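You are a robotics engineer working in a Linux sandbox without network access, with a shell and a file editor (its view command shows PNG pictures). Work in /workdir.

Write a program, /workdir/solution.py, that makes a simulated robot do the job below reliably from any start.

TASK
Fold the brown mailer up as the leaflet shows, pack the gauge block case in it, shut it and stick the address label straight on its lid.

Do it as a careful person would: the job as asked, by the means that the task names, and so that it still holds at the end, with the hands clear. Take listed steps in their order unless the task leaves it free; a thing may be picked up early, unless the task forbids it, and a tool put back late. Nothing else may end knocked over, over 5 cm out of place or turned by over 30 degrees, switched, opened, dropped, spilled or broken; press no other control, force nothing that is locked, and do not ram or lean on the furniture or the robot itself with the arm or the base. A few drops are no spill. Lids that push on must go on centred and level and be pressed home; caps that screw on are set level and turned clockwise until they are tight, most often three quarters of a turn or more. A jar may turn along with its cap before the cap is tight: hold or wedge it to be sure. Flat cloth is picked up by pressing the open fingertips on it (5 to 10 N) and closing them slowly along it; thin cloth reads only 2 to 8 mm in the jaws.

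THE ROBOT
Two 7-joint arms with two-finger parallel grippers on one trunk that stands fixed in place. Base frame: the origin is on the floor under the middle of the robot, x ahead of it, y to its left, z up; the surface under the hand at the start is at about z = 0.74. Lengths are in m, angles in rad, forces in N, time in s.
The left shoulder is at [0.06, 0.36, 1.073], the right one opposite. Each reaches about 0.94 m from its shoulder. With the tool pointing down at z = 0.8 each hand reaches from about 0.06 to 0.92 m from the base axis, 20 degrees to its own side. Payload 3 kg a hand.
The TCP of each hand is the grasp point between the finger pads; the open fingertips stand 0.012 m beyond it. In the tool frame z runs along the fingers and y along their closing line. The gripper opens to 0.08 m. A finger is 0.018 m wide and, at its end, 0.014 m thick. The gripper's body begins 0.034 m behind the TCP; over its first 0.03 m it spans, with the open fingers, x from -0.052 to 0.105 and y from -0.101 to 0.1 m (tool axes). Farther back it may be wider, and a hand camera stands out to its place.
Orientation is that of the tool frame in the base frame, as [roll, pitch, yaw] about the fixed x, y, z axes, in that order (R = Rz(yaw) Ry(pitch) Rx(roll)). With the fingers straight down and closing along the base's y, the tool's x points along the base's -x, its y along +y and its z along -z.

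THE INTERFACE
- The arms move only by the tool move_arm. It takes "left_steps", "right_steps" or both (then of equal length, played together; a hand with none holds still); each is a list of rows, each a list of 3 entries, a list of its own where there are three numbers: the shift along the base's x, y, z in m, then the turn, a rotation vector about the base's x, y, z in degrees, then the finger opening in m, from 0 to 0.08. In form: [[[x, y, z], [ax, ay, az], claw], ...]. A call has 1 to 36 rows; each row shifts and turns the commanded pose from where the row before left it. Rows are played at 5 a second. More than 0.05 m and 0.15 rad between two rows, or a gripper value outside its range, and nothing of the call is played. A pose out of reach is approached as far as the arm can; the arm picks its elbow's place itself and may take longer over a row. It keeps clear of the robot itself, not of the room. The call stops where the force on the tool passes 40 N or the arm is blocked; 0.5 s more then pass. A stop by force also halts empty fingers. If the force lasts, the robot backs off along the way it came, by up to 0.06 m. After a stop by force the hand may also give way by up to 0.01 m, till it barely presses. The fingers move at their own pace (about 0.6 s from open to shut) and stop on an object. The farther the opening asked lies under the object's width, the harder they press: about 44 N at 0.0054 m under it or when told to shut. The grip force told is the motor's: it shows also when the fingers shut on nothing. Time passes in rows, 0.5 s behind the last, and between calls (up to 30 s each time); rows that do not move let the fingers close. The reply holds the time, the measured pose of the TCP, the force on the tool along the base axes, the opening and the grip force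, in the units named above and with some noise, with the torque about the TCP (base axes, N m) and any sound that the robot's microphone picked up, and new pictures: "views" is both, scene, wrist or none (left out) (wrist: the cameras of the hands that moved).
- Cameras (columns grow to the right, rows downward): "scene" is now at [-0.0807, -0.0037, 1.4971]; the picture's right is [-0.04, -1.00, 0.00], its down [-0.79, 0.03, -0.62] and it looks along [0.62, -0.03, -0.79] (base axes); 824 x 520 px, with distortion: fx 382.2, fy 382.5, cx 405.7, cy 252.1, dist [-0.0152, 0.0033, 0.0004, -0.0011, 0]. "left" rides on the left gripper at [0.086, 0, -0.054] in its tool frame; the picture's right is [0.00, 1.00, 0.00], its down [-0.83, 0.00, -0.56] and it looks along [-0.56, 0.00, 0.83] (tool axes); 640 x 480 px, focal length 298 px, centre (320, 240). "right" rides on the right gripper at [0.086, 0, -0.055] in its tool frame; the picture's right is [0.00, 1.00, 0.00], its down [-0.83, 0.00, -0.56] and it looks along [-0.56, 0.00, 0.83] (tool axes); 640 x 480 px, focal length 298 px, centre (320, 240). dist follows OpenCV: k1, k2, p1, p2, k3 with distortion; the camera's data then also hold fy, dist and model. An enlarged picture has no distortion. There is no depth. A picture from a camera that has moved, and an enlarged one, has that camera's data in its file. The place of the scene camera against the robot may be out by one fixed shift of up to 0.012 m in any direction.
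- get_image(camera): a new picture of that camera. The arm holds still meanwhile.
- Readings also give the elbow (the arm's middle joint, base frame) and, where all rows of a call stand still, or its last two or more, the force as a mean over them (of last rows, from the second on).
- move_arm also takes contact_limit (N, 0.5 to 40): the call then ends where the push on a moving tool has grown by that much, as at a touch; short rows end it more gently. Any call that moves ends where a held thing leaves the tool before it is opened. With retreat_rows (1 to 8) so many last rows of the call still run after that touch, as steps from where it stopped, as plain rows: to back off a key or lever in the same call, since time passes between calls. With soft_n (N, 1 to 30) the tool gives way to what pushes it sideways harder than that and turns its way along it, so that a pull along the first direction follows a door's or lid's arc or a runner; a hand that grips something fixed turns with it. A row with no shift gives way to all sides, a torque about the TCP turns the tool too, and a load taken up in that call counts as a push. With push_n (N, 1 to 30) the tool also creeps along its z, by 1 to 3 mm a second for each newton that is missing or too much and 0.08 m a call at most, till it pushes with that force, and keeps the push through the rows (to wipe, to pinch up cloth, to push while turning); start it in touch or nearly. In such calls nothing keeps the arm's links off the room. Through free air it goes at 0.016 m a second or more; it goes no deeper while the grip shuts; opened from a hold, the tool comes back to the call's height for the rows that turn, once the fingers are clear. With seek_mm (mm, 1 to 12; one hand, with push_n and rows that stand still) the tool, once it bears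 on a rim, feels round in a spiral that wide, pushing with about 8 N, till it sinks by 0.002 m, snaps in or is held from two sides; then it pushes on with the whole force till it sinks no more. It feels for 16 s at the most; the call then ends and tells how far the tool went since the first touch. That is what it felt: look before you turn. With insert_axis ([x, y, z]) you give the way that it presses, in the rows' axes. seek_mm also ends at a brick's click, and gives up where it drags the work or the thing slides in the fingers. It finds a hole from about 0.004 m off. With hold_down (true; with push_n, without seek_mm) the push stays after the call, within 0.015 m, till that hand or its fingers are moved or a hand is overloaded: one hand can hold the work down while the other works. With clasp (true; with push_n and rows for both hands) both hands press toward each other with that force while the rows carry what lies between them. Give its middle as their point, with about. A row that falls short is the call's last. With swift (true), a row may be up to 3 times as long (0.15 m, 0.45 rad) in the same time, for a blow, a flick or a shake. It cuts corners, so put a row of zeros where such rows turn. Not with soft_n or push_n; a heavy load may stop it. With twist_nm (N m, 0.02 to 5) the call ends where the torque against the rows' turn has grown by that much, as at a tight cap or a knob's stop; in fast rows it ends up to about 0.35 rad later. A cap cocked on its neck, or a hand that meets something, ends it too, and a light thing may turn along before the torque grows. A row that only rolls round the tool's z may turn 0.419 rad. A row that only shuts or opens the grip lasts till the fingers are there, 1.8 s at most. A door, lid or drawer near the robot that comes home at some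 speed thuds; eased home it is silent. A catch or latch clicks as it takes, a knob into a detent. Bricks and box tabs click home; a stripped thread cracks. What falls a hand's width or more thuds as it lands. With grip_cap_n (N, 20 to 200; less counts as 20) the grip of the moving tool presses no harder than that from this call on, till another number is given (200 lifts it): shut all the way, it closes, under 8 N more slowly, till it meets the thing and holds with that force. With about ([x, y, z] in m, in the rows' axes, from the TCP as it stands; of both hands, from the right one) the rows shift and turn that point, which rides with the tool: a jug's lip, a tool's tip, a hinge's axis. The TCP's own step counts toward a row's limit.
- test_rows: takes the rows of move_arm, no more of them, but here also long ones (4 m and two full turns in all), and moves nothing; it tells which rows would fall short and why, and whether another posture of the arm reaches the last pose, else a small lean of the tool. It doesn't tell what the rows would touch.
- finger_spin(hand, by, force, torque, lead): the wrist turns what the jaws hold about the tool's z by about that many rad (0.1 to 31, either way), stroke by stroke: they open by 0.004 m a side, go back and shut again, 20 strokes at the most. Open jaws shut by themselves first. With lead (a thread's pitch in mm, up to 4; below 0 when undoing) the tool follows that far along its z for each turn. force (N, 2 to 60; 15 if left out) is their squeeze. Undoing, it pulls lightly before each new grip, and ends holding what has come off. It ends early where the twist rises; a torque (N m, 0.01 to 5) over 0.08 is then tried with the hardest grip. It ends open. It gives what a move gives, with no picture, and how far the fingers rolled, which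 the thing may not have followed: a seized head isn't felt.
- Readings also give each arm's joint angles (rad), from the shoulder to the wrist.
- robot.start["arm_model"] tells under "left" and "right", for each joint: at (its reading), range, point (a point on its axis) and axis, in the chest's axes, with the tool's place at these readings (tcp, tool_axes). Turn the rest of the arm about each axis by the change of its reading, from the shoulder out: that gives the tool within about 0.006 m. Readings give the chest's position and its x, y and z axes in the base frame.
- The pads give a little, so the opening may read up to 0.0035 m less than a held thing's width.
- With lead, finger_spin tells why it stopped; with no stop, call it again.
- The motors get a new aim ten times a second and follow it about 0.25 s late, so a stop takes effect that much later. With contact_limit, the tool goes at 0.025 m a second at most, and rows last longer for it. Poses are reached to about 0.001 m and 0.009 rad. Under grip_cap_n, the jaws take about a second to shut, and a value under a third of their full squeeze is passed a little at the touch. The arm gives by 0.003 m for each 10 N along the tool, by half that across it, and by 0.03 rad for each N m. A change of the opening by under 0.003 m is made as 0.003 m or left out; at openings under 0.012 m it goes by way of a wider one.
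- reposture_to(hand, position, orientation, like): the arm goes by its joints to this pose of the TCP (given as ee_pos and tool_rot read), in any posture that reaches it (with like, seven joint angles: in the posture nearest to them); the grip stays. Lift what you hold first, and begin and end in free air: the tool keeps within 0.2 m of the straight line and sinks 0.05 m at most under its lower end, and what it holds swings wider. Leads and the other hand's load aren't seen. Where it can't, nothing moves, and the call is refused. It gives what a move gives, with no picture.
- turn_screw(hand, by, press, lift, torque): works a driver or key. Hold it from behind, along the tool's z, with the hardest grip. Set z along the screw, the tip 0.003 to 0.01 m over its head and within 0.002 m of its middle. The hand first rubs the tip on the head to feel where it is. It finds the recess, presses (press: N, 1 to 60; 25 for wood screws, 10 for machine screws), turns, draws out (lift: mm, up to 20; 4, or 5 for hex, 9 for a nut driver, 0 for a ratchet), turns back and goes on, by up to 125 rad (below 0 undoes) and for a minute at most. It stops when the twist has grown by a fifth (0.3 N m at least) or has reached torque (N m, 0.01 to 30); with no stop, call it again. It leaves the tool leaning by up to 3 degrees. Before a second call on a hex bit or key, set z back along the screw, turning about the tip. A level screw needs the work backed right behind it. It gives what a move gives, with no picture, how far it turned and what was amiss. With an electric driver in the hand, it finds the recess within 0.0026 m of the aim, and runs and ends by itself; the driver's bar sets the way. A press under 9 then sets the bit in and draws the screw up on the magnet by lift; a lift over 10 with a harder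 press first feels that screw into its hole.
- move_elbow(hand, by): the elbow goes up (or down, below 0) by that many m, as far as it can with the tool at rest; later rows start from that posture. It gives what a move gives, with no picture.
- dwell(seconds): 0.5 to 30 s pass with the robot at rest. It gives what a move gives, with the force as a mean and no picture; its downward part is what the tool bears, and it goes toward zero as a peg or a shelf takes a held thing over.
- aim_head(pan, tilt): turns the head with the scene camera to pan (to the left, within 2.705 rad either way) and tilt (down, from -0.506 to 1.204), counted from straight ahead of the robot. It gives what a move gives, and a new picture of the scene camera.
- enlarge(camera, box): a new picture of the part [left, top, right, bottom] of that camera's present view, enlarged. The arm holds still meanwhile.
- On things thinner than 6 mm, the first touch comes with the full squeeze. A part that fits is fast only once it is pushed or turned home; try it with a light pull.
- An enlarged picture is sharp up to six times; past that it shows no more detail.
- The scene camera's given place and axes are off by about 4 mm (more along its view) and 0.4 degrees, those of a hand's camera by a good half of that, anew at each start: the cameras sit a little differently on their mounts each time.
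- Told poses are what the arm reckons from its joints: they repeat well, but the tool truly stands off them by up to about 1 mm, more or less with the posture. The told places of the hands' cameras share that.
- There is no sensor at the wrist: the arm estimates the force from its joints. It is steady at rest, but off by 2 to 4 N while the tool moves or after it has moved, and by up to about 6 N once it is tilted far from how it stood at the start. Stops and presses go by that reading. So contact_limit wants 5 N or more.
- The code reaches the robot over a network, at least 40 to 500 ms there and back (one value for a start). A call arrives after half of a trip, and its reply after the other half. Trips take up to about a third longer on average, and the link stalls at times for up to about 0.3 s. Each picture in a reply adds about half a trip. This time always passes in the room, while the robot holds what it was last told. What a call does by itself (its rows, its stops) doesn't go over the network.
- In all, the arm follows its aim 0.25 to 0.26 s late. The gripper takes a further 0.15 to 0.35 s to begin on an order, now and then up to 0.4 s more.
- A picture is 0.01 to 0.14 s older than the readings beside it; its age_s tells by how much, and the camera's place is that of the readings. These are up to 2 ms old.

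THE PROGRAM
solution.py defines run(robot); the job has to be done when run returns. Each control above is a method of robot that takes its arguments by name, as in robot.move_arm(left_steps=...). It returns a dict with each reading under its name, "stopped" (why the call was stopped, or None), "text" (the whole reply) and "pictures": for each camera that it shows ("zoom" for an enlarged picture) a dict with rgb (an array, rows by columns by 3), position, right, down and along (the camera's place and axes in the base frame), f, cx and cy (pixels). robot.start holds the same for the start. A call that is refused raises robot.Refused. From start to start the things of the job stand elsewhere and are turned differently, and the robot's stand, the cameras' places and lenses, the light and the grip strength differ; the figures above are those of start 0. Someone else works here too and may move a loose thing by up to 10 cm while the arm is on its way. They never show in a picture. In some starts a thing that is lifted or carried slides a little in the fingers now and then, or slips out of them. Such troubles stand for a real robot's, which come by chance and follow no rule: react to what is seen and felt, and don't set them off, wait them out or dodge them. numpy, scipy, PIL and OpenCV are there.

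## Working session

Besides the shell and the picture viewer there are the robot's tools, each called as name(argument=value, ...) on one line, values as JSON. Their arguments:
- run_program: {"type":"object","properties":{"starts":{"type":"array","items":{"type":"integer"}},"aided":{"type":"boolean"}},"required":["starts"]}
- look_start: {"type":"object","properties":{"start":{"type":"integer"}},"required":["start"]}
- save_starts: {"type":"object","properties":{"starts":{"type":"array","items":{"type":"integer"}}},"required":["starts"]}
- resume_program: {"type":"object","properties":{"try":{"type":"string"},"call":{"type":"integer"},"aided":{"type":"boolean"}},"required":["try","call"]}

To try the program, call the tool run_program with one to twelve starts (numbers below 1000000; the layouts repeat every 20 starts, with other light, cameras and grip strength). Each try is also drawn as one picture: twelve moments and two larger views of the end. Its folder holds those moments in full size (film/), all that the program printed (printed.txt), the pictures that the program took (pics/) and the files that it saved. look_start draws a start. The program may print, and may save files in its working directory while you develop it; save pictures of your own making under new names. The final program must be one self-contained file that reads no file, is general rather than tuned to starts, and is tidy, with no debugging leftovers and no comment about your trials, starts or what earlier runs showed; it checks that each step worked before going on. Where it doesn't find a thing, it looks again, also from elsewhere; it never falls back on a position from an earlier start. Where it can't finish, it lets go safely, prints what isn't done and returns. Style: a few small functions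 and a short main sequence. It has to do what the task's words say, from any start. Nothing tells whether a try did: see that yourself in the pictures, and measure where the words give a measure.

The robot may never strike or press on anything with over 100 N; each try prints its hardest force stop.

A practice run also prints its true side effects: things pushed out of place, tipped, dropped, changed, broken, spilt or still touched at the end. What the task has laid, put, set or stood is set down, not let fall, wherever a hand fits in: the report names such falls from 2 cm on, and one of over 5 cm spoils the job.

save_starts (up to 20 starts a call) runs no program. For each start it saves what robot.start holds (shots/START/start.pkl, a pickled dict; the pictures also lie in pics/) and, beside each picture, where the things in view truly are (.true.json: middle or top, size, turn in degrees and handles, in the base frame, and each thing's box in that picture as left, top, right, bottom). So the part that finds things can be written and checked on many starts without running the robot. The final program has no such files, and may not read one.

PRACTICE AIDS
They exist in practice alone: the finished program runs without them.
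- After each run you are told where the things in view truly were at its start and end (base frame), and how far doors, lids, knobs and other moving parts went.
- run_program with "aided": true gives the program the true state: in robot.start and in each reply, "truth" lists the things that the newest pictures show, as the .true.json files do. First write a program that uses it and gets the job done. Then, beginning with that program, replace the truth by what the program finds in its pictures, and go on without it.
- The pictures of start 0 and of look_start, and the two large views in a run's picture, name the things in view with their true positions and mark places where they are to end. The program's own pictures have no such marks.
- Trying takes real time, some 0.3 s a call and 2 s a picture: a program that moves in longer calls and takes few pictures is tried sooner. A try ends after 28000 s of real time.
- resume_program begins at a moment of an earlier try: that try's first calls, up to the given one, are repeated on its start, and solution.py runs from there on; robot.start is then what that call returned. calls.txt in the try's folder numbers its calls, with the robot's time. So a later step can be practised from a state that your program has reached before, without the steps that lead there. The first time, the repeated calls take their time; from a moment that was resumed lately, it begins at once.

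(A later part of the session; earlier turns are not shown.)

View /workdir/dev/m.png

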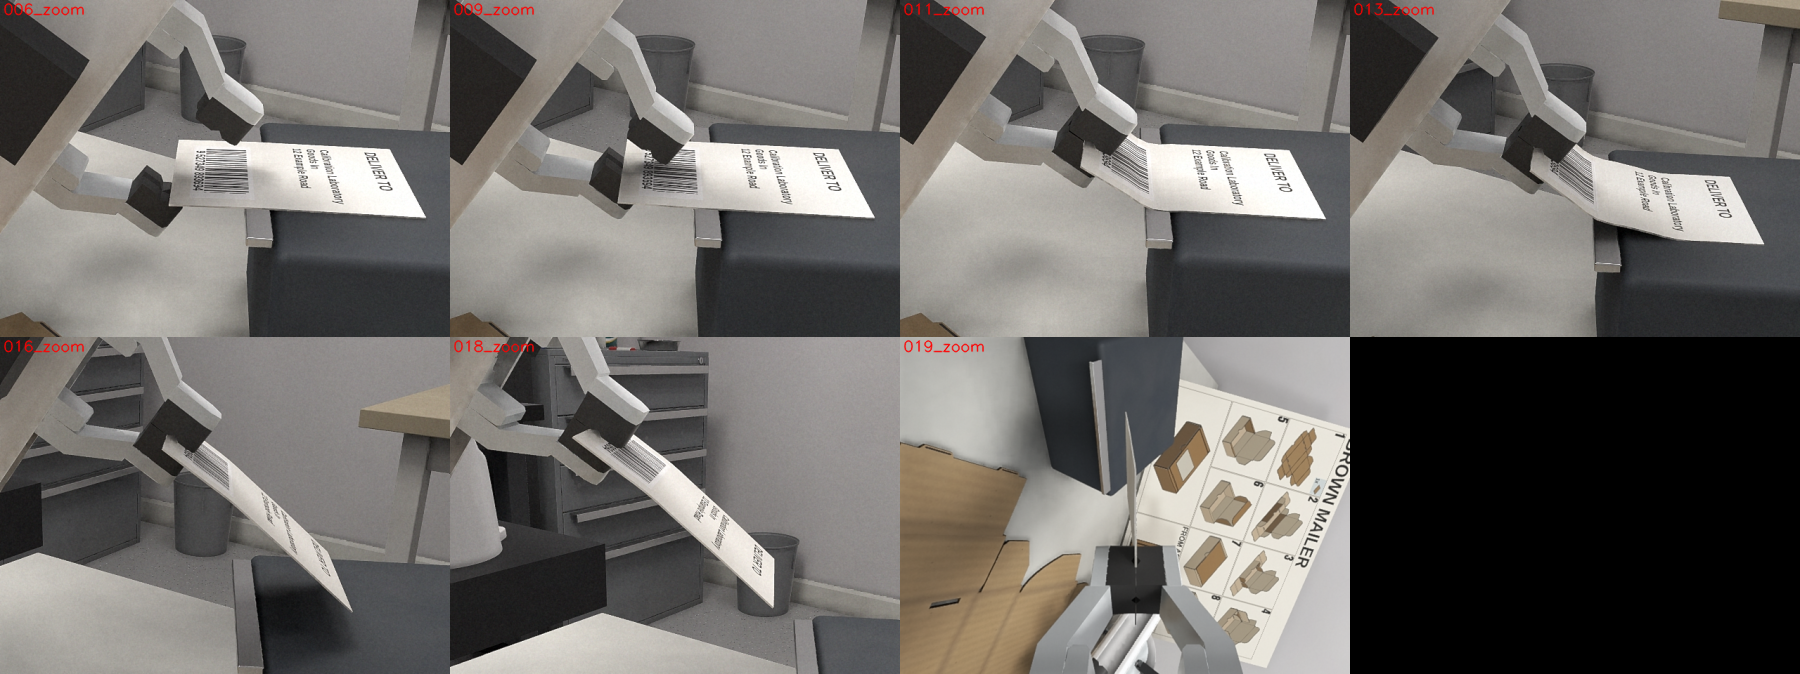

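```bash
cd /workdir; ls; ls dev; wc -l dev/*.py; cat dev/lib.py
```

```text
dev
pics
runs
shots
solution.py
start0
arm.py
blank.png
blank_raw.png
ev1.py
geo.py
hand.py
layouts.py
lib.py
list.py
list2.py
log.sh
m.png
m0.png
m1.png
mk.sh
mont.py
packopt.py
packopt2.py
rect.py
steps.py
tmp.py
   15 dev/arm.py
   15 dev/ev1.py
   94 dev/geo.py
   17 dev/hand.py
   23 dev/layouts.py
  223 dev/lib.py
   13 dev/list.py
   13 dev/list2.py
   19 dev/mont.py
   27 dev/packopt.py
    8 dev/packopt2.py
   25 dev/rect.py
  258 dev/steps.py
   11 dev/tmp.py
  761 total
import numpy as np, json, pickle, cv2, time
from scipy.spatial.transform import Rotation as Rot
np.set_printoptions(precision=4,suppress=True,linewidth=200)
def Rz(d): return Rot.from_euler('z',d,degrees=True)
def Ry(d): return Rot.from_euler('y',d,degrees=True)
def Rx(d): return Rot.from_euler('x',d,degrees=True)
DOWN=Rot.from_euler('xyz',[np.pi,0,np.pi])
def axes(z,y):
    z=np.array(z,float);z/=np.linalg.norm(z);y=np.array(y,float);y-=z*(y@z);y/=np.linalg.norm(y)
    return Rot.from_matrix(np.c_[np.cross(y,z),y,z])
class Bot:
    strict=True
    def __init__(s,robot):
        s.r=robot; s.st=robot.start; s.T={}; s.cmd={}; s.w={}
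        for h in ('left','right'):
            s.sync(h); s.w[h]=s.st[h+'_gripper_width']
            if s.w[h]<0.003: s.w[h]=0.0
            s.w[h]=min(s.w[h],0.08)
        s.note(s.st)
    def pose(s,h): return np.array(s.st[h+'_ee_pos']),Rot.from_euler('xyz',s.st[h+'_tool_rot'])
    def sync(s,h): s.cmd[h]=s.pose(h)
    def note(s,st):
        if 'left_ee_pos' in st: s.st=st
        for t in st.get('truth') or []: s.T[t['name']]=t
        return st
    def rows(s,h,way,v,wr=0.12):
        p0,R0=s.cmd[h]; w=s.w[h]; out=[]
        for p,R,wn in way:
            p=p0 if p is None else np.array(p,float); R=R0 if R is None else R; w=w if wn is None else wn
            d=p-p0; rv=(R*R0.inv()).as_rotvec()
            n=int(max(1,np.ceil(np.linalg.norm(d)/v-1e-6),np.ceil(np.linalg.norm(rv)/wr-1e-6)))
            out+=[[list(map(float,d/n)),list(map(float,np.degrees(rv/n))),float(w)]]*n
            p0,R0=p,R
        return out,(p0,R0),w
    def move(s,left=None,right=None,v=0.04,views=None,**kw):
        rows={};end={}
        for h,way in (('left',left),('right',right)):
            if way is None: continue
            if isinstance(way,tuple): way=[way]
            way=[tuple(x)+(None,)*(3-len(x)) for x in way]
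            rows[h],end[h],s.w[h]=s.rows(h,way,v)
        n=max(map(len,rows.values()))
        for h in rows: rows[h]=rows[h]+[[[0,0,0],[0,0,0],float(s.w[h])]]*(n-len(rows[h]))
        for i in range(0,n,36):
            a={h+'_steps':r[i:i+36] for h,r in rows.items()}
            if views and i+36>=n: a['views']=views
            st=s.note(s.r.move_arm(**a,**kw))
            if st['stopped']:
                print('STOPPED',st['stopped'][:90])
                s.note(s.r.dwell(seconds=1))
                for h in ("left","right"): s.sync(h)
                if s.strict and 'held thing' not in st['stopped']: raise SystemError('stopped')
                return st
        for h in rows:
            s.cmd[h]=end[h]
            if 'push_n' in kw or 'soft_n' in kw: s.sync(h)
            p,R=s.pose(h); e=p-end[h][0]; a=np.degrees((R*end[h][1].inv()).magnitude())
            why=[l[:200] for l in st['text'].split('\n') if 'reach' in l or 'meet' in l or 'short' in l]
            if why or np.linalg.norm(e)>0.016 or a>3:
                print('OFF',h,e,round(a,1),why)
                if why: q(s); raise SystemError('blocked')
        return st
    def show(s,tag=''):
        for h in ('left','right'):
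            print(tag,h,np.array(s.st[h+'_ee_pos']),'F',s.st[h+'_contact_force'],'w',s.st[h+'_gripper_width'],'q',s.st[h+'_joint angles'])
    def px(s,P,cam):
        d=np.array(P)-cam['position']; z=d@cam['along']
        return np.array([cam['cx']+cam['f']*(d@cam['right'])/z,cam['cy']+cam['f']*(d@cam['down'])/z])
    def zoom(s,P,r,camera='scene'):
        if camera=='scene':
            cam=getattr(s,'scene',None) or s.r.start['pictures'].get('scene')
            if cam is None: cam=s.note(s.r.get_image(camera='scene'))['pictures']['scene']
            s.scene=cam
        else:
            p,R=s.pose(camera)
            cam=dict(position=p+R.apply([0.086,0,-0.0545]),right=R.apply([0,1,0]),down=R.apply([-.8274,0,-.5616]),along=R.apply([-.5616,0,.8274]),f=298.2,cx=320,cy=240)
        W,H=(824,520) if camera=='scene' else (640,480)
        u=s.px(P,cam); k=min(cam['f']*r/np.linalg.norm(np.array(P)-cam['position']),H/2-1); kw=k*W/H
        u=np.clip(u,[kw,k],[W-kw,H-k])
        return s.note(s.r.enlarge(camera=camera,box=[int(u[0]-kw),int(u[1]-k),int(u[0]+kw),int(u[1]+k)]))
    def angles(s,tag=''):
        print(tag,{t['name'][13:]:t['now'] for t in s.st.get('truth',[]) if 'now' in t},[(t['centre'],t['yaw'],t['tilt']) for t in s.st.get('truth',[]) if t['name']=='brown mailer'])
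class Frame:
    def __init__(s,c,yaw): s.c=np.array([c[0],c[1],0.74]); s.R=Rz(yaw); s.yaw=yaw
    def p(s,x,y,z): return s.c+s.R.apply(np.array([x,y,z])/1000)
    def inv(s,P): return s.R.inv().apply(np.array(P)-s.c)*1000
    def d(s,x,y,z): return s.R.apply([x,y,z])
def boxframe(b):
    t=b.T['brown mailer']; return Frame(t['centre'],t['yaw'])
def tool(F,cam,lean=(0,0)):
    """cam: direction (deg, box frame) of the camera side; lean: (dir deg, angle deg) of the body"""
    R=Rz(cam-180)*DOWN
    a=np.radians(lean[0]); L=Rot.from_rotvec(np.radians(lean[1])*np.array([-np.sin(a),np.cos(a),0]))
    return F.R*L*R
_LOG=open('log.txt','w')
def print(*a):
    _LOG.write(' '.join(str(np.round(x,1)) if isinstance(x,np.ndarray) and np.abs(x).max()>1.5 else str(x) for x in a)+'\n'); _LOG.flush()
def short(n): return ''.join(w[0] for w in n[13:].split()).upper()
def _angles(s,tag=''):
    print(tag,' '.join(f"{short(t['name'])}={t['now']:.0f}" for t in sorted(s.st.get('truth',[]),key=lambda t:t['name']) if 'now' in t),*[(t['centre'],t['yaw'],t['tilt']) for t in s.st.get('truth',[]) if t['name']=='brown mailer'])
Bot.angles=_angles
def rep(b,F,tag=''):
    st=b.st
    print(tag,*[x for h in ('left','right') for x in (h[0].upper(),F.inv(st[h+'_ee_pos']),'f',np.round(F.R.inv().apply(st[h+'_contact_force']),1))])
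def split(h,R):
    z=R.apply([0,0,1]); ax=np.cross([0,0,-1],z); n=np.linalg.norm(ax)
    lean=ax/max(n,1e-9)*np.arctan2(n,-z[2])
    x=(Rot.from_rotvec(lean).inv()*R).apply([1,0,0]); a=np.degrees(np.arctan2(x[1],x[0]))
    lo=-60 if h=='left' else 60
    return np.r_[lean,np.radians((a-lo)%360+lo)]
def join(u): return Rot.from_rotvec(u[:3])*Rot.from_euler('z',u[3]-np.pi)*DOWN
def _rows(s,h,way,v,wr=0.12):
    p0,R0=s.cmd[h]; w=s.w[h]; out=[]
    for p,R,wn in way:
        p=p0 if p is None else np.array(p,float); R=R0 if R is None else R; w=w if wn is None else wn
        d=p-p0; u0,u1=split(h,R0),split(h,R)
        n=int(max(1,np.ceil(np.linalg.norm(d)/v-1e-6),np.ceil((np.linalg.norm((u1-u0)[:3])+abs(u1[3]-u0[3]))/wr-1e-6)))
        for k in range(n):
            rv=(join(u0+(u1-u0)*(k+1)/n)*join(u0+(u1-u0)*k/n).inv()).as_rotvec()
            out.append([list(map(float,d/n)),list(map(float,np.degrees(rv))),float(w)])
        p0,R0=p,R
    return out,(p0,R0),w
Bot.rows=_rows
def ang(b,*names):
    d={short(t['name']):t['now'] for t in b.st.get('truth',[]) if 'now' in t}
    return ' '.join(f'{n}={d.get(n)}' for n in names)
def at(F,P,R,local): return F.p(*P)-R.apply(np.array(local)/1000)
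def look(b,F,h=None):
    if h: b.zoom(F.p(0,30,20),0.3,h)
def press(b,F,h,x,y,R,w,z=2.5,depth=7,over=60):
    xs=9*np.sign(-R.apply([1,0,0])[2]) if abs(R.apply([1,0,0])[2])>0.01 else 0
    P=lambda k:at(F,(x,y,z+k),R,(xs,0,12))
    b.move(**{h:[(P(over),R,w),(P(3),)]}); b.move(**{h:(P(-depth),)},v=0.001)
def up(b,h,d=0.06,w=None):
    b.move(**{h:(b.cmd[h][0]+[0,0,d],None,w)},v=0.02)
def force(b,F,h): return np.round(F.R.inv().apply(b.st[h+'_contact_force']),1)
def tip(b,F,h,local):
    p,R=b.pose(h); return F.inv(p+R.apply(np.array(local)/1000))
def boxpose(b):
    t=b.T['brown mailer']; return t['centre'],t['yaw'],t['tilt']
def arc(c,r,a,s):
    a=np.radians(a); return c+s*r*np.cos(a),1.25+r*np.sin(a)
def drag(b,h,x,y,yaw):
    F=boxframe(b); G=Frame((x,y),yaw)
    press(b,F,h,0,0,tool(F,270),0.08)
    b.move(**{h:(G.p(0,0,14.5-7),tool(G,270))},v=0.008); up(b,h)
    return boxframe(b)
def hold(b,F,h,x,y,R,w,lean=(0,0),z=2.8,fz=22,over=60):
    """lean: force wanted on the card (box frame)"""
    xs=9*np.sign(-R.apply([1,0,0])[2]) if abs(R.apply([1,0,0])[2])>0.01 else 0
    P=lambda k:at(F,(x,y,z+k),R,(xs,0,12))
    b.move(**{h:[(P(over),R,w),(P(3),)]}); b.move(**{h:(P(1.5),)},v=0.001); f0=force(b,F,h)
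    b.move(**{h:(P(-3),)},v=0.001); want=np.r_[-np.array(lean),fz]
    for i in range(3):
        f=force(b,F,h)-f0
        if abs(f[2]-fz)<2 and i: break
        b.move(**{h:(b.cmd[h][0]+F.d(*(0.28*(f-want)))/1000,)},v=0.001)
    print('hold',f0,force(b,F,h)-f0,F.inv(b.cmd[h][0])-F.inv(P(0)))
def face(F,R,d,w=0.0):
    """tool-local point of the fingertip's outer edge that leads along box direction d"""
    s=np.sign((F.R.inv()*R).apply([0,1,0])[:2]@np.array(d)); return (0,s*(13.8+w*500),12)
def A(b,n):
    v=ang(b,n).split('=')[1]; return np.nan if v=='None' else float(v)
def tilted(F,R0,p0,piv,deg):
    Q=Rot.from_rotvec(np.radians(deg)*F.d(-1,0,0)); c=F.p(*piv); return c+Q.apply(p0-c),Q*R0
_note=Bot.note
def note2(s,st):
    for l in st.get('text','').split('\n'):
        if l and not l.startswith(('clock','left_','right_','chest','head','left joints','right joints','stopped','taken')) and 'times; it has' not in l: print('   >>',l[:160])
    return _note(s,st)
Bot.note=note2

from scipy.optimize import least_squares
AM={'left': {'at': [0.19879, -0.05899, 0.08762, 2.26247, 0.00628, 0.93724, 0.28205], 'range': [[-2.86234, 2.86234], [-1.72788, 1.72788], [-2.86234, 2.86234], [0.10472, 3.03687], [-2.86234, 2.86234], [-0.57596, 3.12414], [-3.64774, 2.07694]], 'point': [[0.06, 0.36, 0.0], [0.06, 0.36, 0.0], [0.0417, 0.3637, 0.3155], [0.1207, 0.3404, 0.3203], [0.4648, 0.24, 0.1597], [0.4648, 0.24, 0.1597], [0.5494, 0.2155, 0.0527]], 'axis': [[0.0, 0.0, -1.0], [0.1974, 0.9803, 0.0], [0.0578, -0.0116, -0.9983], [0.2823, 0.9593, 0.0052], [-0.7744, 0.2247, 0.5915], [0.2787, 0.9604, 0.0001], [-0.0006, 0.0001, 1.0]], 'tcp': [0.5494, 0.2155, -0.0473], 'tool_axes': [[-1.0, 0.0004, -0.0006], [0.0004, 1.0, -0.0001], [0.0006, -0.0001, -1.0]]}, 'right': {'at': [0.20839, -0.28938, 0.15446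, 2.44625, 0.05341, 0.98314, 0.32795], 'range': [[-2.86234, 2.86234], [-1.72788, 1.72788], [-2.86234, 2.86234], [0.10472, 3.03687], [-2.86234, 2.86234], [-0.57596, 3.12414], [-3.64774, 2.07694]], 'point': [[0.06, -0.36, 0.0], [0.06, -0.36, 0.0], [-0.0282, -0.3787, 0.3029], [0.0456, -0.3501, 0.3261], [0.3899, -0.2286, 0.1814], [0.3899, -0.2286, 0.1814], [0.4732, -0.2004, 0.0743]], 'axis': [[0.0, 0.0, 1.0], [-0.2069, 0.9784, 0.0], [-0.2792, -0.059, 0.9584], [-0.3486, 0.9362, -0.0439], [0.7876, 0.2672, -0.5553], [-0.321, 0.9471, 0.0006], [-0.0012, 0.0002, -1.0]], 'tcp': [0.473, -0.2004, -0.0257], 'tool_axes': [[-1.0, 0.0012, 0.0012], [0.0012, 1.0, 0.0002], [-0.0012, 0.0002, -1.0]]}}
def fk(h,q):
    m=AM[h]; M=np.eye(3); t=np.zeros(3); P=[]; CH=np.array([0,0,1.073])
    for i in range(7):
        p=M@m['point'][i]+t; a=M@m['axis'][i]; P.append(p+CH)
        R=Rot.from_rotvec(a/np.linalg.norm(a)*(q[i]-m['at'][i])).as_matrix(); M=R@M; t=R@(t-p)+p
    return M@m['tcp']+t+CH,Rot.from_matrix(M@np.array(m['tool_axes']).T),np.array(P)
def ik(h,p,R,elbow=(0.2,0.6,1.22),seed=None):
    e=np.array(elbow)*[1,1 if h=='left' else -1,1]; lo,hi=np.array(AM[h]['range']).T
    def f(q):
        a,B,P=fk(h,q); return np.r_[100*(a-p),30*(B*R.inv()).as_rotvec(),P[3]-e]
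    S=[least_squares(f,s,bounds=(lo+.05,hi-.05)) for s in ([seed] if seed is not None else [[-.9,.9,1.3,2.3,-.9,1.2,q7] for q7 in(-2.5,-.8,1.)])]
    r=min(S,key=lambda r:r.cost); return r.x,np.abs(r.fun[:6]).max()
def posture(b,h,p,R,**k):
    qq,e=ik(h,np.array(p),R,**k)
    b.note(b.r.reposture_to(hand=h,position=list(map(float,p)),orientation=R.as_euler('xyz').tolist(),like=qq.tolist())); b.sync(h)
def chain(h,Q):
    m=AM[h]; n=len(Q); M=np.tile(np.eye(3),(n,1,1)); t=np.zeros((n,3)); P=[];Ax=[]
    for i in range(7):
        a=np.array(m['axis'][i]); a/=np.linalg.norm(a); c=np.array(m['point'][i])
        P.append(M@c+t); Ax.append(M@a)
        M=M@Rot.from_rotvec(np.outer(Q[:,i]-m['at'][i],a)).as_matrix(); t=P[-1]-M@c
    p=M@m['tcp']+t; P=np.stack(P,1); Ax=np.stack(Ax,1); CH=[0,0,1.073]
    return p+CH,M@np.array(m['tool_axes']).T,P+CH,np.concatenate([np.cross(Ax,p[:,None]-P),Ax],2).transpose(0,2,1)
def istep(h,Q,p,R,damp=1e-5,lim=9):
    a,M,P,J=chain(h,Q); e=np.c_[p-a,(R*Rot.from_matrix(M).inv()).as_rotvec()]; JJ=J@J.transpose(0,2,1)
    d=(J.transpose(0,2,1)@np.linalg.solve(JJ+damp*np.eye(6),e[...,None]))[...,0]
    return Q+d/np.maximum(1,np.abs(d).max(1,keepdims=True)/lim),np.linalg.norm(e,axis=1),P,JJ
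def dense(h,way,v=.02):
    out=[way[0][:2]]
    for x in way[1:]:
        p0,R0=out[-1]; p=p0 if x[0] is None else np.array(x[0]); R=R0 if len(x)<2 or x[1] is None else x[1]; u0,u1=split(h,R0),split(h,R)
        n=int(max(1,np.ceil(np.linalg.norm(p-p0)/v),np.ceil(np.linalg.norm(u1-u0)/.08)))
        out+=[(p0+(p-p0)*k/n,join(u0+(u1-u0)*k/n)) for k in range(1,n+1)]
    return out
def plan(h,way,verbose=False):
    way=dense(h,way); lo,hi=np.array(AM[h]['range']).T; s=1 if h=='left' else -1
    Q=np.array([[-.2-1.2*k,.3+1.2*k,.4+1.2*k,2.4,q5*k,q6,q7] for k in np.linspace(0,1,9) for q5,q6 in((-1.5,1),) for q7 in(-2.8,-1.5,0,1.4)])
    for i in range(25): Q,e,P,JJ=istep(h,Q,*way[0],1e-3 if i<18 else 1e-5,.3)
    Q=Q[e<1e-3]; Q0=Q.copy(); S=np.full((len(Q),4),9.)
    for p,R in way:
        for i in range(2): Q,e,P,JJ=istep(h,Q,p,R,lim=.3)
        S=np.minimum(S,np.c_[np.minimum(Q-lo,hi-Q).min(1)/.3,np.sqrt(np.linalg.eigvalsh(JJ)[:,0].clip(0))/.07,(s*P[:,3,1]-.2)/.15,(P[:,3,2]-1.0)/.1])
    k=np.argmax(S.min(1))
    if verbose: print('plan',h,np.round(Q0[k],2).tolist(),np.round(S[k],2).tolist(),np.round(Q[k],2).tolist())
    return Q0[k],S[k]
def prepare(b,h,way):
    """way[0] is a hover pose"""
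    qq,S=plan(h,way,True); p,R=way[0][:2]
    b.note(b.r.reposture_to(hand=h,position=list(map(float,p)),orientation=R.as_euler('xyz').tolist(),like=qq.tolist())); b.sync(h)
```

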